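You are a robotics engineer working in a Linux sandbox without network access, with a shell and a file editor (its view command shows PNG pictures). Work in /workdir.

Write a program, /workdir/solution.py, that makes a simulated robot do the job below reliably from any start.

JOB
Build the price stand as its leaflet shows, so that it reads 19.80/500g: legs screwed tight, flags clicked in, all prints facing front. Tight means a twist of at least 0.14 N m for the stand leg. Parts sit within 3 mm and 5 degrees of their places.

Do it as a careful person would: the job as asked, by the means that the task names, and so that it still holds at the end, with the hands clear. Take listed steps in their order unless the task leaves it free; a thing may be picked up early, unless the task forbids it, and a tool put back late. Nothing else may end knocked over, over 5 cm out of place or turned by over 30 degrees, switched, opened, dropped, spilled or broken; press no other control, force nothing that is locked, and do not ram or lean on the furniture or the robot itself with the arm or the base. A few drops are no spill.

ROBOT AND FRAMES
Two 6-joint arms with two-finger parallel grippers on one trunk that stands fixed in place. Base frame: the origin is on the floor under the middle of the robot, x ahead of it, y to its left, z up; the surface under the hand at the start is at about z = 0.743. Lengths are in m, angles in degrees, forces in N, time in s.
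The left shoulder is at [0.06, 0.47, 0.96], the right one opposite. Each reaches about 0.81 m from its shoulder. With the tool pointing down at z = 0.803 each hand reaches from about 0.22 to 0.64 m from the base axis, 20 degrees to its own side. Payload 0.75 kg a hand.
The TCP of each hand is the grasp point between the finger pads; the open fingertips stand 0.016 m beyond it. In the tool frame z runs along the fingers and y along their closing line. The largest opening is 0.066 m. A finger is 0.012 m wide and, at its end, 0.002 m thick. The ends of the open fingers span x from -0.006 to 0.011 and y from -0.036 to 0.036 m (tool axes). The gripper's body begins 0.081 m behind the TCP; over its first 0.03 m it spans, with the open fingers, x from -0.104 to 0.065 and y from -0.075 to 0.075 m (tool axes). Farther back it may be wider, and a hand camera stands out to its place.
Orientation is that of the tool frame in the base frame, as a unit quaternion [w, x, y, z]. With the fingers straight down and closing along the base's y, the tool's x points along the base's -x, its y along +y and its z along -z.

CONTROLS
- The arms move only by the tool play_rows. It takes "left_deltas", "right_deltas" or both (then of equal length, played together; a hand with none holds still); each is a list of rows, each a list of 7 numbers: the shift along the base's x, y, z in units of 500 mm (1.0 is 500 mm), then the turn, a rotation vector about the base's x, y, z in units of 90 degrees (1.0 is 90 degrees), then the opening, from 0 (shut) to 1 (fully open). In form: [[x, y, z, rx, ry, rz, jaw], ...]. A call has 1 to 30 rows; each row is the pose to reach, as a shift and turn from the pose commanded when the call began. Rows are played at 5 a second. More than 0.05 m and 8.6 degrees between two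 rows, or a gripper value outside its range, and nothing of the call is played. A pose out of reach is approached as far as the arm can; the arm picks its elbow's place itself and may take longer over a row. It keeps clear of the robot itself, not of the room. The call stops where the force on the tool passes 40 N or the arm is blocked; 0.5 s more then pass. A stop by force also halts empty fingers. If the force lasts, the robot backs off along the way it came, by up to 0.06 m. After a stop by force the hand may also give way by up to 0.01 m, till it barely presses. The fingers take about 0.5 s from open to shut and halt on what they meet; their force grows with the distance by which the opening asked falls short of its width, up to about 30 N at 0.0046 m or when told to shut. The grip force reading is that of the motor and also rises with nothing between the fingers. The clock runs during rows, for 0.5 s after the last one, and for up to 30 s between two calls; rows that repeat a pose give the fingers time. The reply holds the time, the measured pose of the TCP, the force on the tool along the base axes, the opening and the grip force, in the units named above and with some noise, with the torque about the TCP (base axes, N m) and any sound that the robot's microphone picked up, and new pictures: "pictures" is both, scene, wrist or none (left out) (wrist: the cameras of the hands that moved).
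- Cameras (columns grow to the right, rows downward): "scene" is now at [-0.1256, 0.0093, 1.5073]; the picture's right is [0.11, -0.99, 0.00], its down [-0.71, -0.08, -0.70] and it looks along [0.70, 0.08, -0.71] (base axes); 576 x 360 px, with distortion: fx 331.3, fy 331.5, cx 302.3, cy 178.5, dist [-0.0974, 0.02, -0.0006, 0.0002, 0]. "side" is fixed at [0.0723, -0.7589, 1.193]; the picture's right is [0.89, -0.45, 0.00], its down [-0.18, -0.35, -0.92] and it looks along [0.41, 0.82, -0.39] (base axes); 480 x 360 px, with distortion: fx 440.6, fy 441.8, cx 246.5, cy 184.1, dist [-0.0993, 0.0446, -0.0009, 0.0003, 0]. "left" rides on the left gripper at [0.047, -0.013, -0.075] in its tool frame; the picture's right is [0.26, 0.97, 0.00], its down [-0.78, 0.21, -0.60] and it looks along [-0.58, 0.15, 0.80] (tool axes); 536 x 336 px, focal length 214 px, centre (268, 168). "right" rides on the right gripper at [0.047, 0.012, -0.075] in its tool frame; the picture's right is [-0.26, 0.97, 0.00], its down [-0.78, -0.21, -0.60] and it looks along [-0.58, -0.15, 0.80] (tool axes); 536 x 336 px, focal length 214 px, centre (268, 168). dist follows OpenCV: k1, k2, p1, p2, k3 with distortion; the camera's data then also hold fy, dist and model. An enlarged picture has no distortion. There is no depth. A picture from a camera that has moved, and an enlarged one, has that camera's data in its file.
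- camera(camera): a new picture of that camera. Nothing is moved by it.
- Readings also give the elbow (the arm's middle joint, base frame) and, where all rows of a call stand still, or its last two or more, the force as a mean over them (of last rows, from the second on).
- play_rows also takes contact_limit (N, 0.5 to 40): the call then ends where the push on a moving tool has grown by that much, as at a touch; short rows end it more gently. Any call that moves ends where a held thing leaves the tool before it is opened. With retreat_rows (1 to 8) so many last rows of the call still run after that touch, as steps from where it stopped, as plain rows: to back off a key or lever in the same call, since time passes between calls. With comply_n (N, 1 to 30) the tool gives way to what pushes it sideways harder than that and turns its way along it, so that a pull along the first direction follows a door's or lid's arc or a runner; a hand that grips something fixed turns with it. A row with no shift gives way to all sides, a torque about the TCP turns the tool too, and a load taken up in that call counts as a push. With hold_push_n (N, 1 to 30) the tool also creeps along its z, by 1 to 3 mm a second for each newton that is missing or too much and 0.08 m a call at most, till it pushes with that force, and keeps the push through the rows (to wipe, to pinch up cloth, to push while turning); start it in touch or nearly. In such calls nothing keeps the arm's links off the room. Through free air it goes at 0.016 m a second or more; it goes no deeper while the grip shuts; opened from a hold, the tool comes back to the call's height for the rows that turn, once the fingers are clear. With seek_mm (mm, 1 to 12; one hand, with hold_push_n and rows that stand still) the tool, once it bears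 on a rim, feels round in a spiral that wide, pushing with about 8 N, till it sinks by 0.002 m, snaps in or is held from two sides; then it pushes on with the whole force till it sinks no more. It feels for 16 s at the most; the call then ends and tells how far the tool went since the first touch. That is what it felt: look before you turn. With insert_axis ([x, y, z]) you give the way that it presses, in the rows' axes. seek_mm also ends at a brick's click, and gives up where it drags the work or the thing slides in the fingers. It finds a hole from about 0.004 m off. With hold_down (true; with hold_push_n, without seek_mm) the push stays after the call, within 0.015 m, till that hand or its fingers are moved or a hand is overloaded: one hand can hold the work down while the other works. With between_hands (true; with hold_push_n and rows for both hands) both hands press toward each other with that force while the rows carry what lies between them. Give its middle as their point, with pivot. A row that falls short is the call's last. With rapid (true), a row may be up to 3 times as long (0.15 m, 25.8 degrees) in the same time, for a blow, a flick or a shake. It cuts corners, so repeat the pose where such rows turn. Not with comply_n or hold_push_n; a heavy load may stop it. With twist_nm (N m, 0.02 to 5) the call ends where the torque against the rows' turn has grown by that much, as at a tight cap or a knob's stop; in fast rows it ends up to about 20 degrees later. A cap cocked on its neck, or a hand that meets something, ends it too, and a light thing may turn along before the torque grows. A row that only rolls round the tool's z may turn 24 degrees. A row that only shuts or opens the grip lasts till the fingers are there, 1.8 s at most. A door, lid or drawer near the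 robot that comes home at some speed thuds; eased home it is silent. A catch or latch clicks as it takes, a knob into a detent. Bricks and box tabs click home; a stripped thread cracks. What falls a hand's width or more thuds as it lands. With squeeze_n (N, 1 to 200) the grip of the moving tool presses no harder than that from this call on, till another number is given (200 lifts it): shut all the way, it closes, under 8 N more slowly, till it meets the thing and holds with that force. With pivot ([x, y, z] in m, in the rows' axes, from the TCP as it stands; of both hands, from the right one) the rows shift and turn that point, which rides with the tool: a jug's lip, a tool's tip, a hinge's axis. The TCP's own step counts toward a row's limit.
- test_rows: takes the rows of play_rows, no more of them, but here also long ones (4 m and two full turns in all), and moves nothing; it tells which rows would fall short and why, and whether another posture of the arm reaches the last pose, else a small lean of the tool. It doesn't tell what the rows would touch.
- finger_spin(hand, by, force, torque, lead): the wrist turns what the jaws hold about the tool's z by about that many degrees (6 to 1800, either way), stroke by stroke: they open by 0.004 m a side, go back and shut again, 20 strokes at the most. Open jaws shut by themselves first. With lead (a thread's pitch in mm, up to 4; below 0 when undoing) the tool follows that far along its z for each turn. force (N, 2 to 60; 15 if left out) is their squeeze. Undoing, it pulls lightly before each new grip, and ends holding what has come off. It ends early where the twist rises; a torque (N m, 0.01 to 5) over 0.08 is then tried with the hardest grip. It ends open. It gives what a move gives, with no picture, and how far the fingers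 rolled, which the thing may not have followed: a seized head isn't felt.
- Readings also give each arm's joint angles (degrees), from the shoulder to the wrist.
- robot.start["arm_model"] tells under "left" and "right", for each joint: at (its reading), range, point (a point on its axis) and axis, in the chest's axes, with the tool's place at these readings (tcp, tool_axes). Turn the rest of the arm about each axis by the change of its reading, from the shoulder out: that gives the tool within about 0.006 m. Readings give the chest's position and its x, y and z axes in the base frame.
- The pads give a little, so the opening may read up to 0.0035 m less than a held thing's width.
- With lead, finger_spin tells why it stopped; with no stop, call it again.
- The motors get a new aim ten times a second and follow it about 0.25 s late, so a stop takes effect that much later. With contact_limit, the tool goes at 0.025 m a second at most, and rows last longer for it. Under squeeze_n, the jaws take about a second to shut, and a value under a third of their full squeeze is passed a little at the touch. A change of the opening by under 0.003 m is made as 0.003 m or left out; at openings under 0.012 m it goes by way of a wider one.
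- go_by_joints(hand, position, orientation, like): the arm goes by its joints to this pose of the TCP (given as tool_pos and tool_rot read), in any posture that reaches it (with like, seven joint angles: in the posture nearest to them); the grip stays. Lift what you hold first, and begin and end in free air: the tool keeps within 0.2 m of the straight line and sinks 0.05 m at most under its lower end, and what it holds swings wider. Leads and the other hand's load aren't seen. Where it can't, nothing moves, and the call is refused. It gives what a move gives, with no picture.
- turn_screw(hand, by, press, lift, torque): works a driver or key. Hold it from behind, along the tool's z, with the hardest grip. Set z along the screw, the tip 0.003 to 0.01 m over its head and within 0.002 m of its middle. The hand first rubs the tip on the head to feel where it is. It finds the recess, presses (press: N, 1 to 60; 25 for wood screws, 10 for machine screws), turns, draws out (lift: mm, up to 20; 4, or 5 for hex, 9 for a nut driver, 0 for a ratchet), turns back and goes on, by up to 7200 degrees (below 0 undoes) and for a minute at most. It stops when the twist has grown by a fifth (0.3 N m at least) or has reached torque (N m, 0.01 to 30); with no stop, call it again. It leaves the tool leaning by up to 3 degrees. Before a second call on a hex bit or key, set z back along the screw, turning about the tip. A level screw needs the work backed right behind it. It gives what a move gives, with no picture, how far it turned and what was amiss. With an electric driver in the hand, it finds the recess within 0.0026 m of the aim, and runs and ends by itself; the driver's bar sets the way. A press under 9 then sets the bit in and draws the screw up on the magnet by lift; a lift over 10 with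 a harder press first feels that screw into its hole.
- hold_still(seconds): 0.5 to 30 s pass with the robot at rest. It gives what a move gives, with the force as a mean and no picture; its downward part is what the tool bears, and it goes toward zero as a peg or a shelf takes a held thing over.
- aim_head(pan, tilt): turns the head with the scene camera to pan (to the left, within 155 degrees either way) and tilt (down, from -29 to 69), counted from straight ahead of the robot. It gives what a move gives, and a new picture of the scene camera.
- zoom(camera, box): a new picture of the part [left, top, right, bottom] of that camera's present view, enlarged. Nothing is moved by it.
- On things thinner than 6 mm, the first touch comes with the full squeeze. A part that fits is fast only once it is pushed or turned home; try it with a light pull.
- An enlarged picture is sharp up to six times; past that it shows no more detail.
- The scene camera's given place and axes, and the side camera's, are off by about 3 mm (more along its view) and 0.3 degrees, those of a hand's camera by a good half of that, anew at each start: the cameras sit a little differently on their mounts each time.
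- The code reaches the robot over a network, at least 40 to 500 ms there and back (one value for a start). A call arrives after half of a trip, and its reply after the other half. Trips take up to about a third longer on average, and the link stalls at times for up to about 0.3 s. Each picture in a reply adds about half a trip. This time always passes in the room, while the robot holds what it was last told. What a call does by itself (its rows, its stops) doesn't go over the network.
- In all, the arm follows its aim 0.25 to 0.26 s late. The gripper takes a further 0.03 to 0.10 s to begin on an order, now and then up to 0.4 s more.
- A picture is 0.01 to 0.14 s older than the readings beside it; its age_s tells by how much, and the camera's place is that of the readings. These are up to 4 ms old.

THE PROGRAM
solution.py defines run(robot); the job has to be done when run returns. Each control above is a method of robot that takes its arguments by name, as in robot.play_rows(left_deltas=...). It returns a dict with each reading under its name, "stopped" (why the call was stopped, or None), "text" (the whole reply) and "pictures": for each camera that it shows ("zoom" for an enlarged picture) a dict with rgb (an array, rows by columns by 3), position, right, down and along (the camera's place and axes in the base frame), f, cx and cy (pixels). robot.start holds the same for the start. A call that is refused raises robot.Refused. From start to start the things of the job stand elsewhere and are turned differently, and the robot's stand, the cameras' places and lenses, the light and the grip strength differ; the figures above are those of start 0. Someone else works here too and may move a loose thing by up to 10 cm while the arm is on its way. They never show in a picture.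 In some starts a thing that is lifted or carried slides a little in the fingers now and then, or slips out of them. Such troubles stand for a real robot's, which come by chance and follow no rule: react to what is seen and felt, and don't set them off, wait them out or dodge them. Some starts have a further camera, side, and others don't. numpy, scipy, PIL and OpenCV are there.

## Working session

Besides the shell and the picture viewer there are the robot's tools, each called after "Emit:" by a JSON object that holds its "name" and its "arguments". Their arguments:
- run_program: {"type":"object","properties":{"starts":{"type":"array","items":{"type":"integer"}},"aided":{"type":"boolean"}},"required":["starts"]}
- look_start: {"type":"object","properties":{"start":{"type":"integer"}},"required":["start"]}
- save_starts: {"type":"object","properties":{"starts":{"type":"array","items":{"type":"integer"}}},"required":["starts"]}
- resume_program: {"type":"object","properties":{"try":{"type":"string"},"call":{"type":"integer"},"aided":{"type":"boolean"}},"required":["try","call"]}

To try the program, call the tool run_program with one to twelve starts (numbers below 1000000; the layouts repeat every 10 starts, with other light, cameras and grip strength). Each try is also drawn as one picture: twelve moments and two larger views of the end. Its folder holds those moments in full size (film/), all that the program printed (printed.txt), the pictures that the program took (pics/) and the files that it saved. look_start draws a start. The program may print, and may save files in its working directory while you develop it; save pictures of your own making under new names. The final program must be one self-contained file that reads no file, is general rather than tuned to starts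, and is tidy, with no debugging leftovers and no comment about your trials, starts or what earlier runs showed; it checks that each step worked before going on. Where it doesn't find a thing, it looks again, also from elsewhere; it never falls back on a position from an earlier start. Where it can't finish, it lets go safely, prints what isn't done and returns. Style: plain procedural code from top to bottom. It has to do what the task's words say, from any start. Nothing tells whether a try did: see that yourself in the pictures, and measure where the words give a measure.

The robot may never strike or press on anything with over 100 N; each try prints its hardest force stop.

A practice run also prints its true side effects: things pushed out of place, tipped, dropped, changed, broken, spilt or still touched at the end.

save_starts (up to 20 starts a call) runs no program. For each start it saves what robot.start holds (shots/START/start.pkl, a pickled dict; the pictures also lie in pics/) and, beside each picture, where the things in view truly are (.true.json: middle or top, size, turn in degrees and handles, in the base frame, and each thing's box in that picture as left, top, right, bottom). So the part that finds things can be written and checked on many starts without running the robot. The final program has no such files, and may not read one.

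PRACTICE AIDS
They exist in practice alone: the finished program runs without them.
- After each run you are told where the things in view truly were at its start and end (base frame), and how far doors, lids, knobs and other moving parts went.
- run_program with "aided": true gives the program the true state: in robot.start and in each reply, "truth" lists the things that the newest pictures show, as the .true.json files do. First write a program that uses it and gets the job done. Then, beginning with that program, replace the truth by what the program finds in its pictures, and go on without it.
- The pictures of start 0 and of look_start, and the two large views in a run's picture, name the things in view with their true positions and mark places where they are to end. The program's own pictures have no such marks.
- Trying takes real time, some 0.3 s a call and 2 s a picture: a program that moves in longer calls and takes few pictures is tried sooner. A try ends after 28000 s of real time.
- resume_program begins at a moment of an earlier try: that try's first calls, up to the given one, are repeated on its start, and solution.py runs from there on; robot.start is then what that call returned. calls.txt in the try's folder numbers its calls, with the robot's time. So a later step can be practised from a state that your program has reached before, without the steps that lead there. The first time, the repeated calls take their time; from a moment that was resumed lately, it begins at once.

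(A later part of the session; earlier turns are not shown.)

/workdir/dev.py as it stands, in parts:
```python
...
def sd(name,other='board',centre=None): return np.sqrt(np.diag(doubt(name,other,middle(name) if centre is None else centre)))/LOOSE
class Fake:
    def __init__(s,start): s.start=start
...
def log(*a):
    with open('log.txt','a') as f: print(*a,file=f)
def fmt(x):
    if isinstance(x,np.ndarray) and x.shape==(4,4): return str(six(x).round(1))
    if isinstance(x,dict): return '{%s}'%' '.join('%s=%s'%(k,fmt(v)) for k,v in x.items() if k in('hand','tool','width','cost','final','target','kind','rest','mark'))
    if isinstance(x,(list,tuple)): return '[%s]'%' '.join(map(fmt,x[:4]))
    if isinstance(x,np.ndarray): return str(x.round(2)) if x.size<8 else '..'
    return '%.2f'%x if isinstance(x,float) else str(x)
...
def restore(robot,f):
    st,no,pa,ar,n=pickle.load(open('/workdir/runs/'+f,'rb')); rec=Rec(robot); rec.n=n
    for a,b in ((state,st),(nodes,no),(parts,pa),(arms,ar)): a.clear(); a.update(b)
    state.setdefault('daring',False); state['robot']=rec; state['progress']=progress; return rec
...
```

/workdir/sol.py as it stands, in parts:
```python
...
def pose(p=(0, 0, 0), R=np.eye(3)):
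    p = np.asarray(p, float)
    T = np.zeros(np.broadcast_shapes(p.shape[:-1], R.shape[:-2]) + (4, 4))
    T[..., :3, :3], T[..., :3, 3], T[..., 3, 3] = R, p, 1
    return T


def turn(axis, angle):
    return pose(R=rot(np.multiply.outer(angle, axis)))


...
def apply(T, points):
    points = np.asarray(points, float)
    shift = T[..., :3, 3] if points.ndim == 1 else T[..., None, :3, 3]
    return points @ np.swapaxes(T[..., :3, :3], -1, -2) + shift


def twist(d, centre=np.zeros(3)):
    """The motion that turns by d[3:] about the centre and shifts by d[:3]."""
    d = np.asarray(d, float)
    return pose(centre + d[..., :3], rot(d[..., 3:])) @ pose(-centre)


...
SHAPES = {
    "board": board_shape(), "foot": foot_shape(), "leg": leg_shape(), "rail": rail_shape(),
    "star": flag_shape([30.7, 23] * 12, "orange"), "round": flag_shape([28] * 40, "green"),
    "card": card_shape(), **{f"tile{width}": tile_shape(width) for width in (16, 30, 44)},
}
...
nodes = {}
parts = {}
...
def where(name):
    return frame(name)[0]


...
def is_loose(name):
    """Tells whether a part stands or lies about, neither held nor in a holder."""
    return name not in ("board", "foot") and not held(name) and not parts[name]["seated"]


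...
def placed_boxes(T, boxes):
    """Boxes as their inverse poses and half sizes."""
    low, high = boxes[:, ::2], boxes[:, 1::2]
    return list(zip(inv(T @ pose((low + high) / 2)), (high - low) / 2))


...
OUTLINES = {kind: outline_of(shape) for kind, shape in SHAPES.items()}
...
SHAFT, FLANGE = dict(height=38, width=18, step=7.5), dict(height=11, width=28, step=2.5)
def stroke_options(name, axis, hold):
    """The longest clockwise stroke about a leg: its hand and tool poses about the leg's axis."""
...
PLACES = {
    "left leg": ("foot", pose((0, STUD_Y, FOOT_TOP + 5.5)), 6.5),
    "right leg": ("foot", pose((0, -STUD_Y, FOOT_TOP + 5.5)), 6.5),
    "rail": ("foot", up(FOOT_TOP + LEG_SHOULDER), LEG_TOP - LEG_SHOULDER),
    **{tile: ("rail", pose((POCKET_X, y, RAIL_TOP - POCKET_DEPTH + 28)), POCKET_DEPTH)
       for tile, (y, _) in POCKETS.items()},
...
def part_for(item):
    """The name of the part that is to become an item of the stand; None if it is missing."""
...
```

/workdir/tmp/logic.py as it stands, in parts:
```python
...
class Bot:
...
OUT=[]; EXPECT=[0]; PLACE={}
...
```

```bash
cd /workdir; cat src/p1.py | sed -n 1,200p
```

```text
"""Builds the price stand of the leaflet so that it reads 19.80/500g.

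Lengths are in mm. Poses are 4 x 4 matrices in the frame of the work board: its origin is the
middle of the board's top, x points away from the robot, y to the left and z up.
"""
import cv2
import numpy as np
from scipy.optimize import linear_sum_assignment
from scipy.spatial.transform import Rotation

DEG = np.pi / 180
EX, EY, EZ = np.eye(3)
HANDS = ("left", "right")
OTHER = {"left": "right", "right": "left"}
SIDE = {"left": 1, "right": -1}
rng = np.random.default_rng(0)


# ---------------------------------------------------------------------------- poses

def unit(v):
    return v / np.maximum(np.linalg.norm(v, axis=-1, keepdims=True), 1e-12)


def rot(v):
    v = np.array(v, float)
    return Rotation.from_rotvec(v.reshape(-1, 3)).as_matrix().reshape(v.shape[:-1] + (3, 3))


def rotvec(R):
    return Rotation.from_matrix(R.reshape(-1, 3, 3)).as_rotvec().reshape(R.shape[:-2] + (3,))


def pose(p=(0, 0, 0), R=np.eye(3)):
    p = np.asarray(p, float)
    T = np.zeros(np.broadcast_shapes(p.shape[:-1], R.shape[:-2]) + (4, 4))
    T[..., :3, :3], T[..., :3, 3], T[..., 3, 3] = R, p, 1
    return T


def turn(axis, angle):
    return pose(R=rot(np.multiply.outer(angle, axis)))


def up(height):
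    return pose(np.multiply.outer(height, EZ))


def inv(T):
    R = np.swapaxes(T[..., :3, :3], -1, -2)
    return pose(-(R @ T[..., :3, 3:])[..., 0], R)


def apply(T, points):
    points = np.asarray(points, float)
    shift = T[..., :3, 3] if points.ndim == 1 else T[..., None, :3, 3]
    return points @ np.swapaxes(T[..., :3, :3], -1, -2) + shift


def twist(d, centre=np.zeros(3)):
    """The motion that turns by d[3:] about the centre and shifts by d[:3]."""
    d = np.asarray(d, float)
    return pose(centre + d[..., :3], rot(d[..., 3:])) @ pose(-centre)


def between(A, B, centre):
    """The shift of the centre and the turn that take pose A to pose B."""
    M = B @ inv(A)
    return np.concatenate([apply(M, centre) - centre, rotvec(M[..., :3, :3])], -1)


def adjoint(T):
    R = T[:3, :3]
    return np.block([[R, np.cross(T[:3, 3], R.T).T], [np.zeros((3, 3)), R]])


def angle(R):
    return np.arccos(np.clip((np.trace(R[..., :3, :3], axis1=-2, axis2=-1) - 1) / 2, -1, 1))


# ---------------------------------------------------------------------------- shapes
# An edge sample is a row of point, tangent and the normals of the two faces that meet there.
# A box is (x0, x1, y0, y1, z0, z1). A lathe is (x, y, [(radius, z), ...]) from the bottom up.

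def line(a, b, n1, n2):
    a, b = np.array(a, float), np.array(b, float)
    length = np.linalg.norm(b - a)
    count = max(1, round(length - 1.5))
    part = (0.75 + (np.arange(count) + 0.5) / count * (length - 1.5)) / length
    return np.c_[a + part[:, None] * (b - a), np.tile(np.r_[unit(b - a), n1, n2], (count, 1))]


def arc(centre, radius, start, end, n1, n2):
    """Each normal is given by its outward and its upward part."""
    count = max(2, int(radius * (end - start)))
    a = start + (np.arange(count) + 0.5) / count * (end - start)
    out = np.c_[np.cos(a), np.sin(a), 0 * a]
    return np.c_[centre + radius * out, np.cross(EZ, out),
                 n1[0] * out + n1[1] * EZ, n2[0] * out + n2[1] * EZ]


def rim(x0, x1, y0, y1, z, radius=0, face=1, hole=False):
    r, top = radius, face * EZ
    edges = [line((x, y0 + r, z), (x, y1 - r, z), top, top if hole else s * EX)
             for x, s in ((x0, -1), (x1, 1))]
    edges += [line((x0 + r, y, z), (x1 - r, y, z), top, top if hole else s * EY)
              for y, s in ((y0, -1), (y1, 1))]
    corners = ((x1 - r, y1 - r), (x0 + r, y1 - r), (x0 + r, y0 + r), (x1 - r, y0 + r))
    if radius > 2:
        edges += [arc(c + (z,), r, k * np.pi / 2, (k + 1) * np.pi / 2, (0, face), (1, 0))
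                  for k, c in enumerate(corners)]
    return np.vstack(edges)


def block(x0, x1, y0, y1, z0, z1, radius=0):
    edges = [rim(x0, x1, y0, y1, z1, radius), rim(x0, x1, y0, y1, z0, radius, -1)]
    if radius == 0:
        edges += [line((x, y, z0), (x, y, z1), s * EX, t * EY)
                  for x, s in ((x0, -1), (x1, 1)) for y, t in ((y0, -1), (y1, 1))]
    return np.vstack(edges)


def plate(outline, half):
    """The edges of both faces of an upright plate with this outline in y and z."""
    edges = []
    for a, b in zip(outline, np.roll(outline, -1, 0)):
        out = unit(np.array([0, b[1] - a[1], a[0] - b[0]]))
        edges += [line((s * half, *a), (s * half, *b), s * EX, out) for s in (-1, 1)]
    return np.vstack(edges)


def make_shape(edges, boxes, lathes=(), colour=None):
    """Boxes hold the whole part, for collisions; cores lie inside it and hide its own edges."""
    edges, boxes = list(edges), [np.array(b, float) for b in boxes]
    cores = [b + np.tile([0.8, -0.8], 3) for b in boxes]
    for x, y, profile in lathes:
        profile = np.array(profile, float)
        steps = np.diff(np.r_[[(0, profile[0, 1])], profile, [(0, profile[-1, 1])]], axis=0)
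        normals = unit(steps[:, ::-1] * (1, -1))
        for (r, z), n1, n2 in zip(profile, normals, normals[1:]):
            bend = n1[0] * n2[1] - n1[1] * n2[0]
            if bend < 0:
                n1 = n2 = (1, 0)
            if abs(bend) > 0.3:
                edges.append(arc((x, y, z), r, 0, 2 * np.pi, n1, n2))
        for (r0, z0), (r1, z1) in zip(profile, profile[1:]):
            if z1 > z0:
                r, c = max(r0, r1), 0.7 * min(r0, r1)
                boxes.append(np.array([x - r, x + r, y - r, y + r, z0, z1]))
                cores.append(np.array([x - c, x + c, y - c, y + c, z0, z1 - 0.5]))
    boxes = np.array(boxes)
    low, high = boxes[:, ::2].min(0), boxes[:, 1::2].max(0)
    corners = np.array([(x, y, z) for x in (low[0], high[0]) for y in (low[1], high[1])
                        for z in (low[2], high[2])])
    return dict(edges=np.vstack(edges), boxes=boxes, cores=np.array(cores), lathes=lathes,
                colour=colour, corners=corners, centre=(low + high) / 2,
                radius=float(np.linalg.norm(high - low) / 2))


def limbs(lathes, eye):
    """The outlines of turned parts as they are seen from the eye."""
    edges = [np.zeros((0, 12))]
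    for x, y, profile in lathes:
        bearing, distance = np.arctan2(eye[1] - y, eye[0] - x), np.hypot(eye[0] - x, eye[1] - y)
        for (r0, z0), (r1, z1) in zip(profile, profile[1:]):
            if r0 == r1 and distance > 2 * r0:
                for a in bearing + np.array([-1, 1]) * np.arccos(r0 / distance):
                    out = np.array([np.cos(a), np.sin(a), 0])
                    foot = (x, y, 0) + r0 * out
                    edges.append(line(foot + z0 * EZ, foot + z1 * EZ, unit(eye - foot), out))
    return np.vstack(edges)


MAT_TOP, TABLE_TOP = -8.0, -11.0
FOOT_TOP, STUD_TOP, STUD_Y = 12.0, 24.0, 80.0
LEG_SHOULDER, LEG_TOP = 50.0, 63.0
RAIL_TOP, POCKET_DEPTH, SLOT_DEPTH, PIN_LENGTH = 34.0, 14.2, 14.2, 12.0
POCKET_X, SLOT_X, HOLE_Y = -9.0, 11.0, 136.0
POCKETS = {"yuan": (102, 30), "one": (68, 30), "nine": (34, 30), "point": (7, 16),
           "eight": (-20, 30), "zero": (-54, 30), "weight": (-95, 44)}
RACK_SLOTS = [(x, y) for x in range(-116, 117, 58) for y in (-225, 225)]


def board_shape():
    fixtures = [((-135, 136, y - 29, y + 29, 0, 11.8), 2) for y in (-225.4, 225.4)]
    fixtures += [((-140, -110, y - 15, y + 15, 0, 16), 4) for y in (-60, 60)]
    fixtures += [((129.5, 150.5, -105, 105, 0, 17.8), 3)]
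    edges = [rim(-160, 160, -260, 260, 0, 12), rim(-170, 230, -290, 290, MAT_TOP, 16)]
    edges += [block(*box, radius) for box, radius in fixtures]
    edges += [rim(x - 6, x + 6, y - 16, y + 16, 11.8, hole=True) for x, y in RACK_SLOTS]
    slabs = [(-160, 160, -260, 260, -40, 0), (-170, 230, -290, 290, -40, MAT_TOP)]
    return make_shape(edges, slabs + [box for box, _ in fixtures])


def foot_shape():
    stud = [(4, FOOT_TOP), (4, STUD_TOP - 1), (3, STUD_TOP)]
    return make_shape([block(-42.5, 42.5, -110, 110, 0, 11.4, 15)],
                      [(-42.5, 42.5, -100, 100, 0, FOOT_TOP), (-33, 33, -110, 110, 0, FOOT_TOP)],
                      [(0, y, stud) for y in (-STUD_Y, STUD_Y)], "dark")
```

```bash
cd /workdir; cat tmp/rnd.py; cat tmp/sum.sh; ls runs/044_start218 | head -30; ls runs | grep -E '^(033|037|028|027)'; grep -n "def overlap" -A14 src/p5.py
```

```text
"""random dry runs of the planner: python rnd.py first last"""
from logic import *
import logic
def perturb(r,moves):
    nodes['base']['T']=twist(np.r_[r.normal(0,3.5,2),r.normal(0,1.5),0,0,r.normal(0,0.4)*DEG])@nodes['base']['T']
    for h in HANDS: nodes[h+' joints']['T']=nodes[h+' joints']['T']+r.normal(0,0.15,6)*DEG
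    nodes['foot']['T']=nodes['foot']['T']@twist(np.r_[r.normal(0,2,2),0,0,0,r.normal(0,0.8)*DEG])
    loose=[part_for(i) for i in PLACES if parent_of(part_for(i))=='board' and is_loose(part_for(i))]
    for n in loose: nodes[n]['T']=twist(np.r_[r.normal(0,0.7,2),0,0,0,r.normal(0,1 if n!='rail' else .2)*DEG],middle(n))@nodes[n]['T']
    done=[]
    for n in r.permutation(loose)[:moves]:
        n=str(n); kind=parts[n]['kind']; boxes=solids([n])+placed_boxes(np.eye(4),SURROUNDINGS)
        for _ in range(200):
            a=r.uniform(0,2*np.pi); p=middle(n)+r.uniform(20,100)*np.array([np.cos(a),np.sin(a),0])
            if kind=='rail': T=pose(p*(1,1,0))@turn(EZ,r.normal(0,10)*DEG)@pose(R=where(n)[:3,:3])
            else:
                ws=resting_poses(kind); T=pose(p*(1,1,0))@turn(EZ,r.uniform(0,7))@ws[r.integers(len(ws))]
            c=apply(T,SHAPES[kind]['corners'])
            if np.abs(c[:,0]).max()<160 and np.abs(c[:,1]).max()<260 and overlap(kind,up(3)@T,boxes)<-2.5:
                nodes[n]['T']=T; done.append('%s>%s'%(n.replace(' ','_'),six(T)[[0,1,2]].round(0))); break
    return done
if __name__=='__main__':
    for seed in (range(int(sys.argv[1]),int(sys.argv[2]),int(sys.argv[3])) if len(sys.argv)==4 else map(int,sys.argv[1:])):
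        os.makedirs('/workdir/tmp/w/r%d'%seed,exist_ok=True); os.chdir('/workdir/tmp/w/r%d'%seed); open('log.txt','w'); setup(30+seed%10); OUT.clear(); t=time.time(); LEAN[0]=0
        mv=perturb(np.random.default_rng(seed),(seed//10)%3)
        try: res=sol.build()
        except Exception: res=traceback.format_exc()[-700:]
        if res: checkpoint('end')
        print(seed,'ok' if not res else 'FAIL '+str(res[0] if isinstance(res,list) else res),'grips',sum(o in('l','r') for o in OUT),'T?'*OUT.count('T?'),' '.join(mv),'%.0fs'%(time.time()-t),flush=True)
#!/bin/bash
for d in runs/$1_*; do f=$d/log.txt; echo "== $d: $(grep -i 'built\|Not done' $f | tail -1) twist $(grep '>> twist' $f | cut -c9- | tr '\n' ' ') snaps $(grep -c 'snap' $f)"; grep -E 'FAILED|TEXT.*(left the|thud|force on|blocked|crack)|^#+ [0-9]+ t=[0-9]+ (lose|put_back|clear_way)' $f | cut -c1-140; done
calls.txt
ck_card.pkl
ck_click.pkl
ck_eight.pkl
ck_leftleg.pkl
ck_nine.pkl
ck_one.pkl
ck_point.pkl
ck_rail.pkl
ck_ready.pkl
ck_rightleg.pkl
ck_round.pkl
ck_star.pkl
ck_straight.pkl
ck_weight.pkl
ck_yuan.pkl
ck_zero.pkl
film
film.png
log.txt
ov
pics
printed.txt
solution.py
027_start137
027_start139
027_start140
027_start141
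027_start142
027_start143
027_start146
027_start148
028_start144
028_start145
028_start149
028_start150
028_start153
028_start156
028_start158
028_start168
033_start161
033_start162
033_start163
033_start164
033_start165
033_start166
033_start169
033_start178
037_start167
037_start170
037_start171
037_start173
037_start175
037_start176
037_start188
037_start198
211:def overlap(kind, T, boxes):
212-    """How deep a part at pose T would reach into the boxes."""
213-    points = apply(T, OUTLINES[kind][:, :3])
214-    return max((half - np.abs(apply(B, points))).min(1).max() for B, half in boxes)
215-
216-
217-def missing(kind):
218-    return COUNTS[kind] - sum(part["kind"] == kind and not part["lost"] for part in parts.values())
219-
220-
221-def find_in(view, kinds, aim):
222-    """Looks for the missing parts of these kinds in a view, and at each likely spot closely."""
223-    def best_first(view, aim, reach):
224-        guesses = [g for kind in kinds if missing(kind) for g in candidates(view, kind, aim, reach)]
225-        return sorted(guesses, key=lambda g: -g["score"] - plainly_seated(g))
```

```bash
cd /workdir; sed -n 200,362p src/p1.py; cat tmp/logic.py
```

```text
def leg_shape():
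    profile = [(14, 0), (14, 16), (9, 20), (9, LEG_SHOULDER), (5, LEG_SHOULDER),
               (5, LEG_TOP - 2), (3.5, LEG_TOP)]
    return make_shape([], [], [(0, 0, profile)], "steel")


def rail_shape():
    box = (-19, 19, -150, 150, 0, RAIL_TOP)
    edges = [block(*box, 2), rim(SLOT_X - 3.1, SLOT_X + 3.1, -95.7, 95.7, RAIL_TOP, hole=True)]
    edges += [rim(POCKET_X - 5.7, POCKET_X + 5.7, y - w / 2 - 0.4, y + w / 2 + 0.4, RAIL_TOP,
                  hole=True) for y, w in POCKETS.values()]
    edges += [arc((0, y, RAIL_TOP), 4.76, 0, 2 * np.pi, (0, 1), (0, 1)) for y in (-HOLE_Y, HOLE_Y)]
    return make_shape(edges, [box], colour="dark")


def tile_shape(width):
    box = (-5, 5, -width / 2, width / 2, -28, 28)
    return make_shape([block(*box)], [box], colour="yellow")


def card_shape():
    """The card with both sides of the thin gold line that runs round its print."""
    box, edges = (-2.5, 2.5, -95, 95, 0, 125), []
    for d in (-0.6, 0.6):
        edges += [line((-2.5, -90, z + d), (-2.5, 90, z + d), -EX, -EX) for z in (63, 122)]
        edges += [line((-2.5, y + d, 65), (-2.5, y + d, 120), -EX, -EX) for y in (-92, 92)]
    return make_shape([block(*box)] + edges, [box], colour="red")


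def flag_shape(radii, colour):
    a = np.arange(len(radii)) * 2 * np.pi / len(radii)
    outline = np.c_[np.cos(a), np.sin(a)] * np.array(radii)[:, None] + (0, 112)
    r = max(radii)
    head = [(-2.5, 2.5, -r * w, r * w, 112 - r * h, 112 + r * h)
            for w, h in ((1, 0.45), (0.8, 0.8), (0.45, 1))]
    stem = [(3.5, -PIN_LENGTH), (4.5, 1.5 - PIN_LENGTH), (4.5, 0), (7, 0), (7, 39), (3, 46),
            (3, 112 - r)]
    shape = make_shape([plate(outline, 2)], head, [(0, 0, stem)], colour)
    shape["cores"][:3] = (-1.2, 1.2, -15, 15, 97, 127)
    rounded = np.abs(shape["edges"][:, 2] - 43) < 10
    return dict(shape, edges=shape["edges"][~rounded])


SHAPES = {
    "board": board_shape(), "foot": foot_shape(), "leg": leg_shape(), "rail": rail_shape(),
    "star": flag_shape([30.7, 23] * 12, "orange"), "round": flag_shape([28] * 40, "green"),
    "card": card_shape(), **{f"tile{width}": tile_shape(width) for width in (16, 30, 44)},
}
# The rest of the workplace: table, leaflets, the tray side, and the bin with its walls and sign.
SURROUNDINGS = np.array([(-215, 600, -900, 900, -80, TABLE_TOP), (420, 600, -900, 900, -40, 900),
                         (255, 600, -275, 900, -40, 330), (250, 600, -900, -510, -40, 330),
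                         (-150, 600, 345, 900, -40, 60), (-165, 55, 320, 900, -40, 9),
                         (-150, 160, -900, -322, -40, 7), (-135, 5, -900, -345, -40, 86),
                         (59, 69, -900, -331, -40, 48), (100, 108, -900, -329, -40, 100),
                         (137, 149, -900, -376, -40, 166), (-200, 600, -900, -590, -40, 90)], float)
# The robot's own deck with the margin that the arms keep from it, in the base frame.
DECK = np.array([(-300, 184, -630, 630, 600, 845)], float)


# ---------------------------------------------------------------------------- the arms

CHAIN = (((0, 0, 0), EZ), ((0, 0, 0), EY), ((59.55, 0, 300), EY), ((0, 0, 300), EZ),
         ((0, 0, 0), EY), ((0, 0, 0), EZ))
HAND_LENGTH, FULL_OPENING = 199.7, 66.0
FINGERTIP = np.array([2.25, 0, 16])
JOINT_RANGE = np.radians([(-170, 170), (-100, 66), (14, 170), (-150, 150), (10, 121), (-170, 170)])


def shoulder(hand):
    return np.array([60, 470 * SIDE[hand], 960.0])


def joint_signs(hand):
    return np.array([-SIDE[hand], 1, 1, -SIDE[hand], 1, -SIDE[hand]])


def links(hand, q):
    """The frames of the six links and of the tool, in the robot's base frame."""
    q = q * joint_signs(hand)
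    frames = [pose(shoulder(hand))]
    for j, (shift, axis) in enumerate(CHAIN):
        frames.append(frames[-1] @ pose(shift, rot(np.multiply.outer(q[..., j], axis))))
    return frames[1:] + [frames[-1] @ up(HAND_LENGTH)]


def jacobian(hand, frames):
    axes = np.array([T[:3, :3] @ axis for T, (_, axis) in zip(frames, CHAIN)])
    axes *= joint_signs(hand)[:, None]
    return np.c_[np.cross([T[:3, 3] for T in frames[:6]], axes), axes].T


def joints_for(hand, T):
    """The joint angles for tool poses in the base frame; nan where the wrist is out of reach."""
    wrist = T[..., :3, 3] - HAND_LENGTH * T[..., :3, 2] - shoulder(hand)
    out, height = np.hypot(wrist[..., 0], wrist[..., 1]), wrist[..., 2]
    upper, crank = np.hypot(59.55, 300), np.arctan2(59.55, 300)
    cosine = (out ** 2 + height ** 2 - upper ** 2 - 300 ** 2) / (600 * upper)
    bend = np.arccos(np.clip(cosine, -1, 1))
    waist = np.arctan2(wrist[..., 1], wrist[..., 0])
    lift = np.arctan2(out, height) - np.arctan2(300 * np.sin(bend), upper + 300 * np.cos(bend))
    M = inv(turn(EZ, waist) @ turn(EY, lift + bend)) @ T
    q = np.stack([waist, lift - crank, bend + crank, np.arctan2(M[..., 1, 2], M[..., 0, 2]),
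                  np.arccos(np.clip(M[..., 2, 2], -1, 1)),
                  np.arctan2(M[..., 2, 1], -M[..., 2, 0])], -1)
    return np.where(np.abs(cosine)[..., None] < 1, q * joint_signs(hand), np.nan)


def joint_room(q):
    """How far the joints stay inside their working range; negative if they do not."""
    room = np.minimum(q - JOINT_RANGE[:, 0], JOINT_RANGE[:, 1] - q).min(-1)
    return np.nan_to_num(room, nan=-1)


def joint_torques(hand, frames, forces):
    """The torques (N m) from forces, each given as the last joint before it, point and force."""
    J = jacobian(hand, frames)
    return sum((np.arange(6) <= last) * (np.r_[force, np.cross(point, force)] @ J)
               for last, point, force in forces) / 1000


def weight_torques(hand, frames):
    top, elbow, wrist = (T[:3, 3] for T in frames[1:4])
    return joint_torques(hand, frames, [(1, (top + elbow) / 2, -7.84 * EZ),
                                        (2, (elbow + wrist) / 2, -7.35 * EZ),
                                        (5, apply(frames[5], (-8, 0, 85)), -7.35 * EZ)])


def finger_balls():
    """Balls (x, y, z, radius) that fill one finger; y counts outward from its grip."""
    levels = (16.3, 0, -31, -47, -75)
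    spans = ((-2.5, -8.3, -19.2, -28, -20), (7, 10.7, 17, 26, 20),
             (0.5, 2, 5.3, 6.3, 7.5), (3, 11, 24, 27, 27))
    balls = []
    for z in (14.9, 11.7, 7.5, 2.5, -4, -11, -19, -28, -38, -50, -64):
        x0, x1, y0, y1 = (np.interp(-z, np.negative(levels), span) for span in spans)
        r = (y1 - y0) / 2
        for x in np.linspace(x0 + r, x1 - r, int((x1 - x0) / (2.2 * r)) + 1):
            balls.append((x, y0 + r, z, r))
    return np.array(balls)


FINGER_BALLS = finger_balls()
PALM_BALLS = np.array([(x, y, -85.5, 15) for x in (-8, 5) for y in np.linspace(-63, 63, 8)]
                      + [(x, y, z, 15) for x, z in ((-97, -111), (-78, -119)) for y in (-11, 11)]
                      + [(-28, 0, -92, 16), (-15, 0, -115, 32), (-53, 0, -125, 20),
                         (0, 0, -150, 37), (0, 0, -195, 42)], float)


def hand_balls(hand, opening):
    finger = FINGER_BALLS + (0, opening / 2, 0, 0)
    camera = [(52, -12 * SIDE[hand], -81, 19), (30, -6 * SIDE[hand], -86, 12)]
    return np.vstack([finger, finger * (1, -1, 1, 1), PALM_BALLS, camera])


def arm_balls(frames, balls):
    """The middles and radii of the balls on the tool and of those along the arm."""
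    top, elbow, wrist = (T[..., None, :3, 3] for T in frames[1:4])
    along = np.linspace(0, 1, 7)[:-1, None]
    middles = [apply(frames[6], balls[:, :3]), elbow + along * (wrist - elbow),
               top + along * (elbow - top)]
    return np.concatenate(middles, -2), np.r_[balls[:, 3], [48] * 6, [55] * 6]
"""kinematic dry run: perfect robot, no vision"""
from dev import *
import os, traceback
os.makedirs('/workdir/tmp/w',exist_ok=True)
class Bot:
    n=0; Refused=ValueError
    def hold_still(s,**k): return {}
def setup(s):
    st,no,pa,ar=pickle.load(open('/workdir/data/found%d.pkl'%s,'rb'))
    for a,b in ((state,st),(nodes,no),(parts,pa),(arms,ar)): a.clear(); a.update(b)
    state.update(daring=False,robot=Bot(),snaps=0,knocks=0,search=False,reply=dict(clock=0),progress=lambda i,d:(log('PROGRESS',i,d),OUT.append('%s%s'%(i.replace(' ','')[:5],'' if d or i=='straight' else '!!'))))
    for h in HANDS:
        T=pose((270,430*SIDE[h],1090))@turn(EY,180*DEG); sol.note_joints(h,joints_for(h,T)); arms[h].update(held=None,opening=66,jaw=66,command=None,aim=None,trim=np.zeros(6)); nodes[h]['T']=np.eye(4)
OUT=[]; EXPECT=[0]; PLACE={}
def send(commands,**o):
    state['robot'].n+=1; state['reply']['clock']+=1+0.2*len(list(commands.values())[0])
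    for h,c in commands.items():
        q=joints_for(h,c[-1]); assert joint_room(q)>-5*DEG,q/DEG
        sol.note_joints(h,q)
        if not arms[h]['held'] or arms[h]['jaw']>0: arms[h]['opening']=arms[h]['jaw']
    if 'twist_nm' in o:
        for n in parts:
            if parent_of(n)=='foot' and n.startswith('leg') and np.linalg.norm(middle(n)-where(list(commands)[0])[:3,3])<60: nodes[n]['T'][2,3]=12.5
        return 'torque'
    if len(commands)==2: state['snaps']+=1
def set_jaw(h,o,**k):
    arms[h]['jaw']=float(np.clip(o,0,66)); arms[h]['opening']=arms[h]['jaw'] or EXPECT[0]-1
sol.send=send; sol.set_jaw=set_jaw; sol.command_for=lambda h,q,*a,**k: links(h,q)[6]
sol.look=lambda *a,**k:{}; sol.all_in_place=lambda: True; sol.tighten=lambda h,a:0.2 if EXPECT[0]==18 else 0.3
def survey(*a,**k):
    for h in HANDS: sol.park(h)
    state['search']=False
sol.survey=survey
_grip,_screw,_put,_let=sol.grip,sol.wind,sol.put,sol.let_go
def grip(n,step,*a): EXPECT[0]=step['width']; OUT.append(step['hand'][0]); return _grip(n,step,*a)
def screw(*a): EXPECT[0]=a[2]['width']; r=_screw(*a); OUT.append('w%.1f'%r); return r
def put(n,parent,place,depth): PLACE[n]=place; return _put(n,parent,place,depth)
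def let_go(n,*a):
    _let(n,*a)
    if n in PLACE: nodes[n]['T']=PLACE.pop(n).copy()
    elif n in('star','round'): nodes[n]['T']=PLACES[n][1]@up(-1.6)
sol.grip,sol.wind,sol.put,sol.let_go=grip,screw,put,let_go
_click,_str=sol.click_flags,sol.straighten_card
LEAN=[0]
def click():
    r=_click(); LEAN[0]=3.3; return r
def straighten():
    n=state['robot'].n; _str()
    if state['robot'].n>n+3: LEAN[0]=0; OUT.append('S')
def look(cam,pts,most=6,last=None):
    if last=='card' and parent_of('card')=='rail': nodes['card']['T']=PLACES['card'][1]@turn(EY,LEAN[0]*DEG)
    return {last:1}
sol.look=look
sol.click_flags,sol.straighten_card=click,straighten
_gd=sol.guard_rail
def guard(h):
    n=state['robot'].n; _gd(h); OUT.append('G%d/%.0f'%(state['robot'].n-n,np.degrees(np.arccos(-where(h)[2,2]))))
sol.guard_rail=guard
hook_moves(); trace('lose','plan','grip','put','screw','click_flags','set_aside','clear_way','fit')
_tr=sol.travel
def travel(*a):
    r=_tr(*a)
    if not r: log('  TRAVEL FAILED',*map(fmt,a)); OUT.append('T?')
    return r
sol.travel=travel; hook_progress(lambda i,d: state['progress'](i,d))
if __name__=='__main__':
    for s in [int(a) for a in sys.argv[1:]] or range(30,40):
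        os.makedirs('/workdir/tmp/w/%d'%s,exist_ok=True); os.chdir('/workdir/tmp/w/%d'%s); open('log.txt','w'); setup(s); OUT.clear(); t=time.time()
        try: OUT.append(str(sol.build()))
        except Exception: print(traceback.format_exc()[-700:])
        print(s,' '.join(OUT),'%.0fs'%(time.time()-t),flush=True)
```

```bash
cd /workdir; cat > tmp/r9.py <<'E'
import sys; sys.path.insert(0,'/workdir')
from dev import *
runs=['037_start170','037_start171','033_start162','037_start173','033_start164','037_start175','037_start176','037_start167','044_start218','044_start219']
for r in runs:
    rb=Fake(None); restore(rb,r+'/ck_ready.pkl')
    F=where('foot'); print('==',r,'foot',fmt(F))
    fb=placed_boxes(F,SHAPES['foot']['boxes'][:2])
    for n in parts:
        if is_loose(n):
            pts=apply(where(n),OUTLINES[parts[n]['kind']][:,:3])
            d=min(np.linalg.norm(np.maximum(np.abs(apply(B,pts))-h,0),axis=1).min() for B,h in fb)
            it=[i for i in PLACES if part_for(i)==n]
            if d<40: print('   ',it,n,'dist %.0f'%d,fmt(where(n)),'top %.0f'%pts[:,2].max())
    legs=[part_for(i) for i in ('left leg','right leg')]
    for i,n in zip(('left leg','right leg'),legs):
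        nodes[n]['parent']='foot'; nodes[n]['T']=PLACES[i][1]; parts[n]['seated']=True
        ax=pose(apply(F,(0,PLACES[i][1][1,3],13)))
        o=[]
        for hold in (SHAFT,FLANGE):
            h,t=stroke_options(n,ax,hold); o.append((h,0 if t is None else (len(t)-1)*hold['step'],None if t is None else round(np.degrees(np.arccos(-t[0][2,2])))))
        print('     ',i,o)
E
./py tmp/r9.py
```

```text
Traceback (most recent call last):
  File "/workdir/tmp/r9.py", line 5, in <module>
    rb=Fake(None); restore(rb,r+'/ck_ready.pkl')
                   ~~~~~~~^^^^^^^^^^^^^^^^^^^^^^
  File "/workdir/dev.py", line 140, in restore
    st,no,pa,ar,n=pickle.load(open('/workdir/runs/'+f,'rb')); rec=Rec(robot); rec.n=n
                                                                  ~~~^^^^^^^
  File "/workdir/dev.py", line 57, in __init__
    def __init__(s,robot): s.robot=robot; s.start=robot.start; s.Refused=robot.Refused; s.log=[]; s.n=0
                                                                         ^^^^^^^^^^^^^
AttributeError: 'Fake' object has no attribute 'Refused'
```

```bash
cd /workdir; sed -i 's/^class Fake:/class Fake:\n    Refused=ValueError/' dev.py; ./py tmp/r9.py
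```

```text
== 037_start170 foot [-24.6   0.    0.    0.    0.    0.1]
    ['left leg'] leg 1 dist 33 [-95.9 168.3  15.6  81.5  70.  -71.8] top 29
      left leg [('left', 240.0, 0), ('left', 80.0, 0)]
      right leg [('right', 240.0, 0), ('right', 80.0, 0)]
== 037_start171 foot [-24.6  -0.1   0.    0.    0.    0. ]
    ['right leg'] leg 0 dist 28 [-117.1 -149.5   14.4   -4.    96.     3.5] top 28
    ['left leg'] leg 1 dist 22 [ -66.6  144.6   14.9  122.4   23.9 -108.9] top 29
      left leg [('left', 240.0, 0), ('left', 80.0, 0)]
      right leg [('right', 240.0, 0), ('right', 80.0, 0)]
== 033_start162 foot [-24.7  -0.    0.    0.    0.    0. ]
    ['left leg'] leg 1 dist 35 [-104.7  113.8   15.1 -106.1   46.6   94.6] top 29
      left leg [('left', 240.0, 0), ('left', 80.0, 0)]
      right leg [('right', 240.0, 0), ('right', 80.0, 0)]
== 037_start173 foot [-24.6  -0.    0.    0.    0.   -0. ]
      left leg [('left', 240.0, 0), ('left', 80.0, 0)]
      right leg [('right', 240.0, 0), ('right', 80.0, 0)]
== 033_start164 foot [-24.7  -0.2   0.    0.    0.   -0. ]
    ['one'] tile30 3 dist 36 [ 31.8 155.4  27.5  -0.8  -0.2 158.2] top 56
    ['yuan'] tile30 4 dist 39 [  -8.6 -162.3   28.1    0.7   -0.6 -128.6] top 56
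    ['zero'] tile30 5 dist 25 [ -78.8 -141.3   28.1    0.1   -0.3  -83.1] top 56
      left leg [('left', 240.0, 0), ('left', 80.0, 0)]
      right leg [('left', 240.0, 0), ('left', 80.0, 0)]
== 037_start175 foot [-24.7   0.2   0.    0.    0.   -0. ]
    ['zero'] tile30 3 dist 21 [ -23.3 -146.5   27.6    0.6   -0.9 -150.3] top 56
    ['eight'] tile30 5 dist 38 [-19.7 163.4  27.6   0.   -1.6  17.5] top 56
      left leg [('right', 240.0, 0), ('right', 80.0, 0)]
      right leg [('right', 240.0, 0), ('right', 80.0, 0)]
== 037_start176 foot [-24.8   0.    0.    0.    0.    0.1]
    ['left leg'] leg 1 dist 19 [ -61.5  138.1   14.9 -117.7   30.8  104.8] top 29
      left leg [('left', 240.0, 0), ('left', 80.0, 0)]
      right leg [('right', 240.0, 0), ('right', 80.0, 0)]
== 037_start167 foot [-24.6  -0.    0.    0.    0.    0. ]
    ['rail'] rail dist 18 [ 56.  -11.   -0.2  -0.   -0.2  -0.6] top 34
      left leg [('left', 142.5, 7), ('left', 80.0, 7)]
      right leg [('right', 240.0, 0), ('right', 80.0, 0)]
== 044_start218 foot [-24.7  -0.2   0.    0.    0.   -0. ]
    ['rail'] rail dist 37 [  77.3  -29.    -0.6   -0.2    0.2 -178.6] top 34
    ['nine'] tile30 3 dist 12 [ -87.5  -83.9   27.7    1.3   -0.  -168.1] top 56
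      left leg [('left', 240.0, 0), ('left', 80.0, 0)]
      right leg [('left', 75.0, 14), ('left', 70.0, 14)]
== 044_start219 foot [-24.7  -0.1   0.    0.    0.    0. ]
    ['right leg'] leg 1 dist 29 [ -89.8 -137.4   13.1   52.5   80.7  -50.7] top 27
      left leg [('left', 240.0, 0), ('left', 80.0, 0)]
      right leg [('left', 172.5, 7), ('left', 80.0, 7)]
```

```bash
cd /workdir; cat > tmp/r10.py <<'E'
import sys; sys.path.insert(0,'/workdir'); sys.path.insert(0,'/workdir/tmp')
from logic import *
import logic
def load(f):
    st,no,pa,ar,n=pickle.load(open('/workdir/runs/'+f,'rb'))
    for a,b in ((state,st),(nodes,no),(parts,pa),(arms,ar)): a.clear(); a.update(b)
    state.update(daring=False,robot=Bot(),snaps=0,knocks=0,search=False,reply=dict(clock=0),progress=lambda i,d:(log('PROGRESS',i,d),OUT.append('%s%s'%(i.replace(' ','')[:5],'' if d or i=='straight' else '!!'))))
if __name__=='__main__':
  os.makedirs('/workdir/tmp/w/t',exist_ok=True); os.chdir('/workdir/tmp/w/t')
  for flip in (0,180):
    open('log.txt','w'); load('044_start218/ck_one.pkl'); OUT.clear()
    n=part_for('nine'); nodes[n]['T']=pose((-115,-91.5,5))@turn(EZ,(flip+8)*DEG)@turn(EY,90*DEG if flip else -90*DEG)
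    nodes['foot']['T']=twist(np.r_[-4,0,0,0,0,-4*DEG])@nodes['foot']['T']
    print(fmt(where(n)),fmt(where('foot')))
    print(sol.fit('nine'),' '.join(OUT)); os.system('grep -v "move" log.txt | cut -c1-200 | head -40')
E
./py tmp/r10.py; grep -A45 'start 218\|218' runs/043_start218/printed.txt | head; ls runs/043_start218
```

```text
# 0 t=0 fit nine
## 0 t=0 plan tile30 3 [-38.3  39.3 109.9   0.    0.   -8.2]
## 0 plan -> None cpu 0
## 0 t=0 clear_way tile30 3 nine
### 0 t=0 plan tile30 3 [-38.3  39.3 109.9   0.    0.   -8.2] [round star tile44 card]
### 0 plan -> None cpu 0
## 0 clear_way -> False cpu 0
## 0 t=0 plan tile30 3 [-38.3  39.3 109.9   0.    0.   -8.2]
## 0 plan -> None cpu 0
## 0 t=0 clear_way tile30 3 nine
### 0 t=0 plan tile30 3 [-38.3  39.3 109.9   0.    0.   -8.2] [round star tile44 card]
### 0 plan -> {hand=left tool=[-98.6 -90.2  21.1 -12.5 169.7   8.5] width=30.00 cost=21.88 target=[-135.   140.     5.    69.3  -69.3   69.3] final=False} cpu 6
### 0 t=0 plan tile30 3 [-38.3  39.3 109.9   0.    0.   -8.2] [round]
### 0 plan -> None cpu 7
### 0 t=0 plan tile30 3 [-38.3  39.3 109.9   0.    0.   -8.2] [star]
### 0 plan -> None cpu 0
### 0 t=0 plan tile30 3 [-38.3  39.3 109.9   0.    0.   -8.2] [tile44]
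### 0 plan -> None cpu 0
### 0 t=0 plan tile30 3 [-38.3  39.3 109.9   0.    0.   -8.2] [card]
### 0 plan -> None cpu 0
### 0 t=0 plan tile30 3 [-38.3  39.3 109.9   0.    0.   -8.2] [tile30 5]
### 0 plan -> None cpu 0
### 0 t=0 plan tile30 3 [-38.3  39.3 109.9   0.    0.   -8.2] [tile30 7]
### 0 plan -> None cpu 0
### 0 t=0 plan tile30 3 [-38.3  39.3 109.9   0.    0.   -8.2] [tile16]
### 0 plan -> None cpu 0
### 0 t=0 plan tile30 3 [-38.3  39.3 109.9   0.    0.   -8.2] [round star tile44 tile30 5]
### 0 plan -> {hand=left tool=[-98.6 -90.2  21.1 -12.5 169.7   8.5] width=30.00 cost=21.88 target=[-135.   140.     5.    69.3  -69.3   69.3] final=False} cpu 6
### 0 t=0 plan tile30 3 [-38.3  39.3 109.9   0.    0.   -8.2] [round tile44 tile30 5 tile30 7]
### 0 plan -> None cpu 6
### 0 t=0 plan tile30 3 [-38.3  39.3 109.9   0.    0.   -8.2] [star tile44 tile30 5 tile30 7]
### 0 plan -> None cpu 0
### 0 t=0 plan tile30 3 [-38.3  39.3 109.9   0.    0.   -8.2] [round star tile44 tile30 5]
### 0 plan -> {hand=left tool=[-98.6 -90.2  21.1 -12.5 169.7   8.5] width=30.00 cost=21.88 target=[-135.   140.     5.    69.3  -69.3   69.3] final=False} cpu 6
### 0 t=0 plan tile30 3 [-38.3  39.3 109.9   0.    0.   -8.2] [round star tile44 tile30 5]
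### 0 plan -> {hand=left tool=[-98.6 -90.2  21.1 -12.5 169.7   8.5] width=30.00 cost=21.88 target=[-135.   140.     5.    69.3  -69.3   69.3] final=False} cpu 6
### 0 t=0 plan tile30 3 [-38.3  39.3 109.9   0.    0.   -8.2] [round star tile44]
### 0 plan -> {hand=left tool=[-98.6 -90.2  21.1 -12.5 169.7   8.5] width=30.00 cost=21.88 target=[-135.   140.     5.    69.3  -69.3   69.3] final=False} cpu 6
### 0 t=0 plan tile30 3 [-38.3  39.3 109.9   0.    0.   -8.2] [round star]
### 0 plan -> {hand=left tool=[-98.6 -90.2  21.1 -12.5 169.7   8.5] width=30.00 cost=21.88 target=[-135.   140.     5.    69.3  -69.3   69.3] final=False} cpu 6
# 0 t=0 fit nine
## 0 t=0 plan tile30 3 [-38.3  39.3 109.9   0.    0.   -8.2]
## 0 plan -> None cpu 0
## 0 t=0 clear_way tile30 3 nine
### 0 t=0 plan tile30 3 [-38.3  39.3 109.9   0.    0.   -8.2] [round star tile44 card]
### 0 plan -> None cpu 0
## 0 clear_way -> False cpu 0
## 0 t=0 plan tile30 3 [-38.3  39.3 109.9   0.    0.   -8.2]
## 0 plan -> None cpu 0
## 0 t=0 clear_way tile30 3 nine
### 0 t=0 plan tile30 3 [-38.3  39.3 109.9   0.    0.   -8.2] [round star tile44 card]
### 0 plan -> {hand=left tool=[-98.6 -90.2  21.1 -12.5 169.7   8.5] width=30.00 cost=21.88 target=[-135.   140.     5.    69.3   69.3  -69.3] final=False} cpu 6
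### 0 t=0 plan tile30 3 [-38.3  39.3 109.9   0.    0.   -8.2] [round]
### 0 plan -> None cpu 6
### 0 t=0 plan tile30 3 [-38.3  39.3 109.9   0.    0.   -8.2] [star]
### 0 plan -> None cpu 0
### 0 t=0 plan tile30 3 [-38.3  39.3 109.9   0.    0.   -8.2] [tile44]
### 0 plan -> None cpu 0
### 0 t=0 plan tile30 3 [-38.3  39.3 109.9   0.    0.   -8.2] [card]
### 0 plan -> None cpu 0
### 0 t=0 plan tile30 3 [-38.3  39.3 109.9   0.    0.   -8.2] [tile30 5]
### 0 plan -> None cpu 0
### 0 t=0 plan tile30 3 [-38.3  39.3 109.9   0.    0.   -8.2] [tile30 7]
### 0 plan -> None cpu 0
### 0 t=0 plan tile30 3 [-38.3  39.3 109.9   0.    0.   -8.2] [tile16]
### 0 plan -> None cpu 0
### 0 t=0 plan tile30 3 [-38.3  39.3 109.9   0.    0.   -8.2] [round star tile44 tile30 5]
### 0 plan -> {hand=left tool=[-98.6 -90.2  21.1 -12.5 169.7   8.5] width=30.00 cost=21.88 target=[-135.   140.     5.    69.3   69.3  -69.3] final=False} cpu 6
### 0 t=0 plan tile30 3 [-38.3  39.3 109.9   0.    0.   -8.2] [round tile44 tile30 5 tile30 7]
### 0 plan -> None cpu 6
### 0 t=0 plan tile30 3 [-38.3  39.3 109.9   0.    0.   -8.2] [star tile44 tile30 5 tile30 7]
### 0 plan -> None cpu 0
### 0 t=0 plan tile30 3 [-38.3  39.3 109.9   0.    0.   -8.2] [round star tile44 tile30 5]
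### 0 plan -> {hand=left tool=[-98.6 -90.2  21.1 -12.5 169.7   8.5] width=30.00 cost=21.88 target=[-135.   140.     5.    69.3   69.3  -69.3] final=False} cpu 6
### 0 t=0 plan tile30 3 [-38.3  39.3 109.9   0.    0.   -8.2] [round star tile44 tile30 5]
### 0 plan -> {hand=left tool=[-98.6 -90.2  21.1 -12.5 169.7   8.5] width=30.00 cost=21.88 target=[-135.   140.     5.    69.3   69.3  -69.3] final=False} cpu 6
### 0 t=0 plan tile30 3 [-38.3  39.3 109.9   0.    0.   -8.2] [round star tile44]
### 0 plan -> {hand=left tool=[-98.6 -90.2  21.1 -12.5 169.7   8.5] width=30.00 cost=21.88 target=[-135.   140.     5.    69.3   69.3  -69.3] final=False} cpu 6
### 0 t=0 plan tile30 3 [-38.3  39.3 109.9   0.    0.   -8.2] [round star]
### 0 plan -> {hand=left tool=[-98.6 -90.2  21.1 -12.5 169.7   8.5] width=30.00 cost=21.88 target=[-135.   140.     5.    69.3   69.3  -69.3] final=False} cpu 6
[-115.   -91.5    5.     6.3  -89.8    6.3] [-34.2   4.7   0.    0.    0.   -8.1]
True r l l l nine
[-115.   -91.5    5.   123.1    8.6 -123.1] [-34.2   4.7   0.    0.    0.   -8.1]
True r l l l nine
calls.txt
film
film.png
pics
printed.txt
solution.py
```

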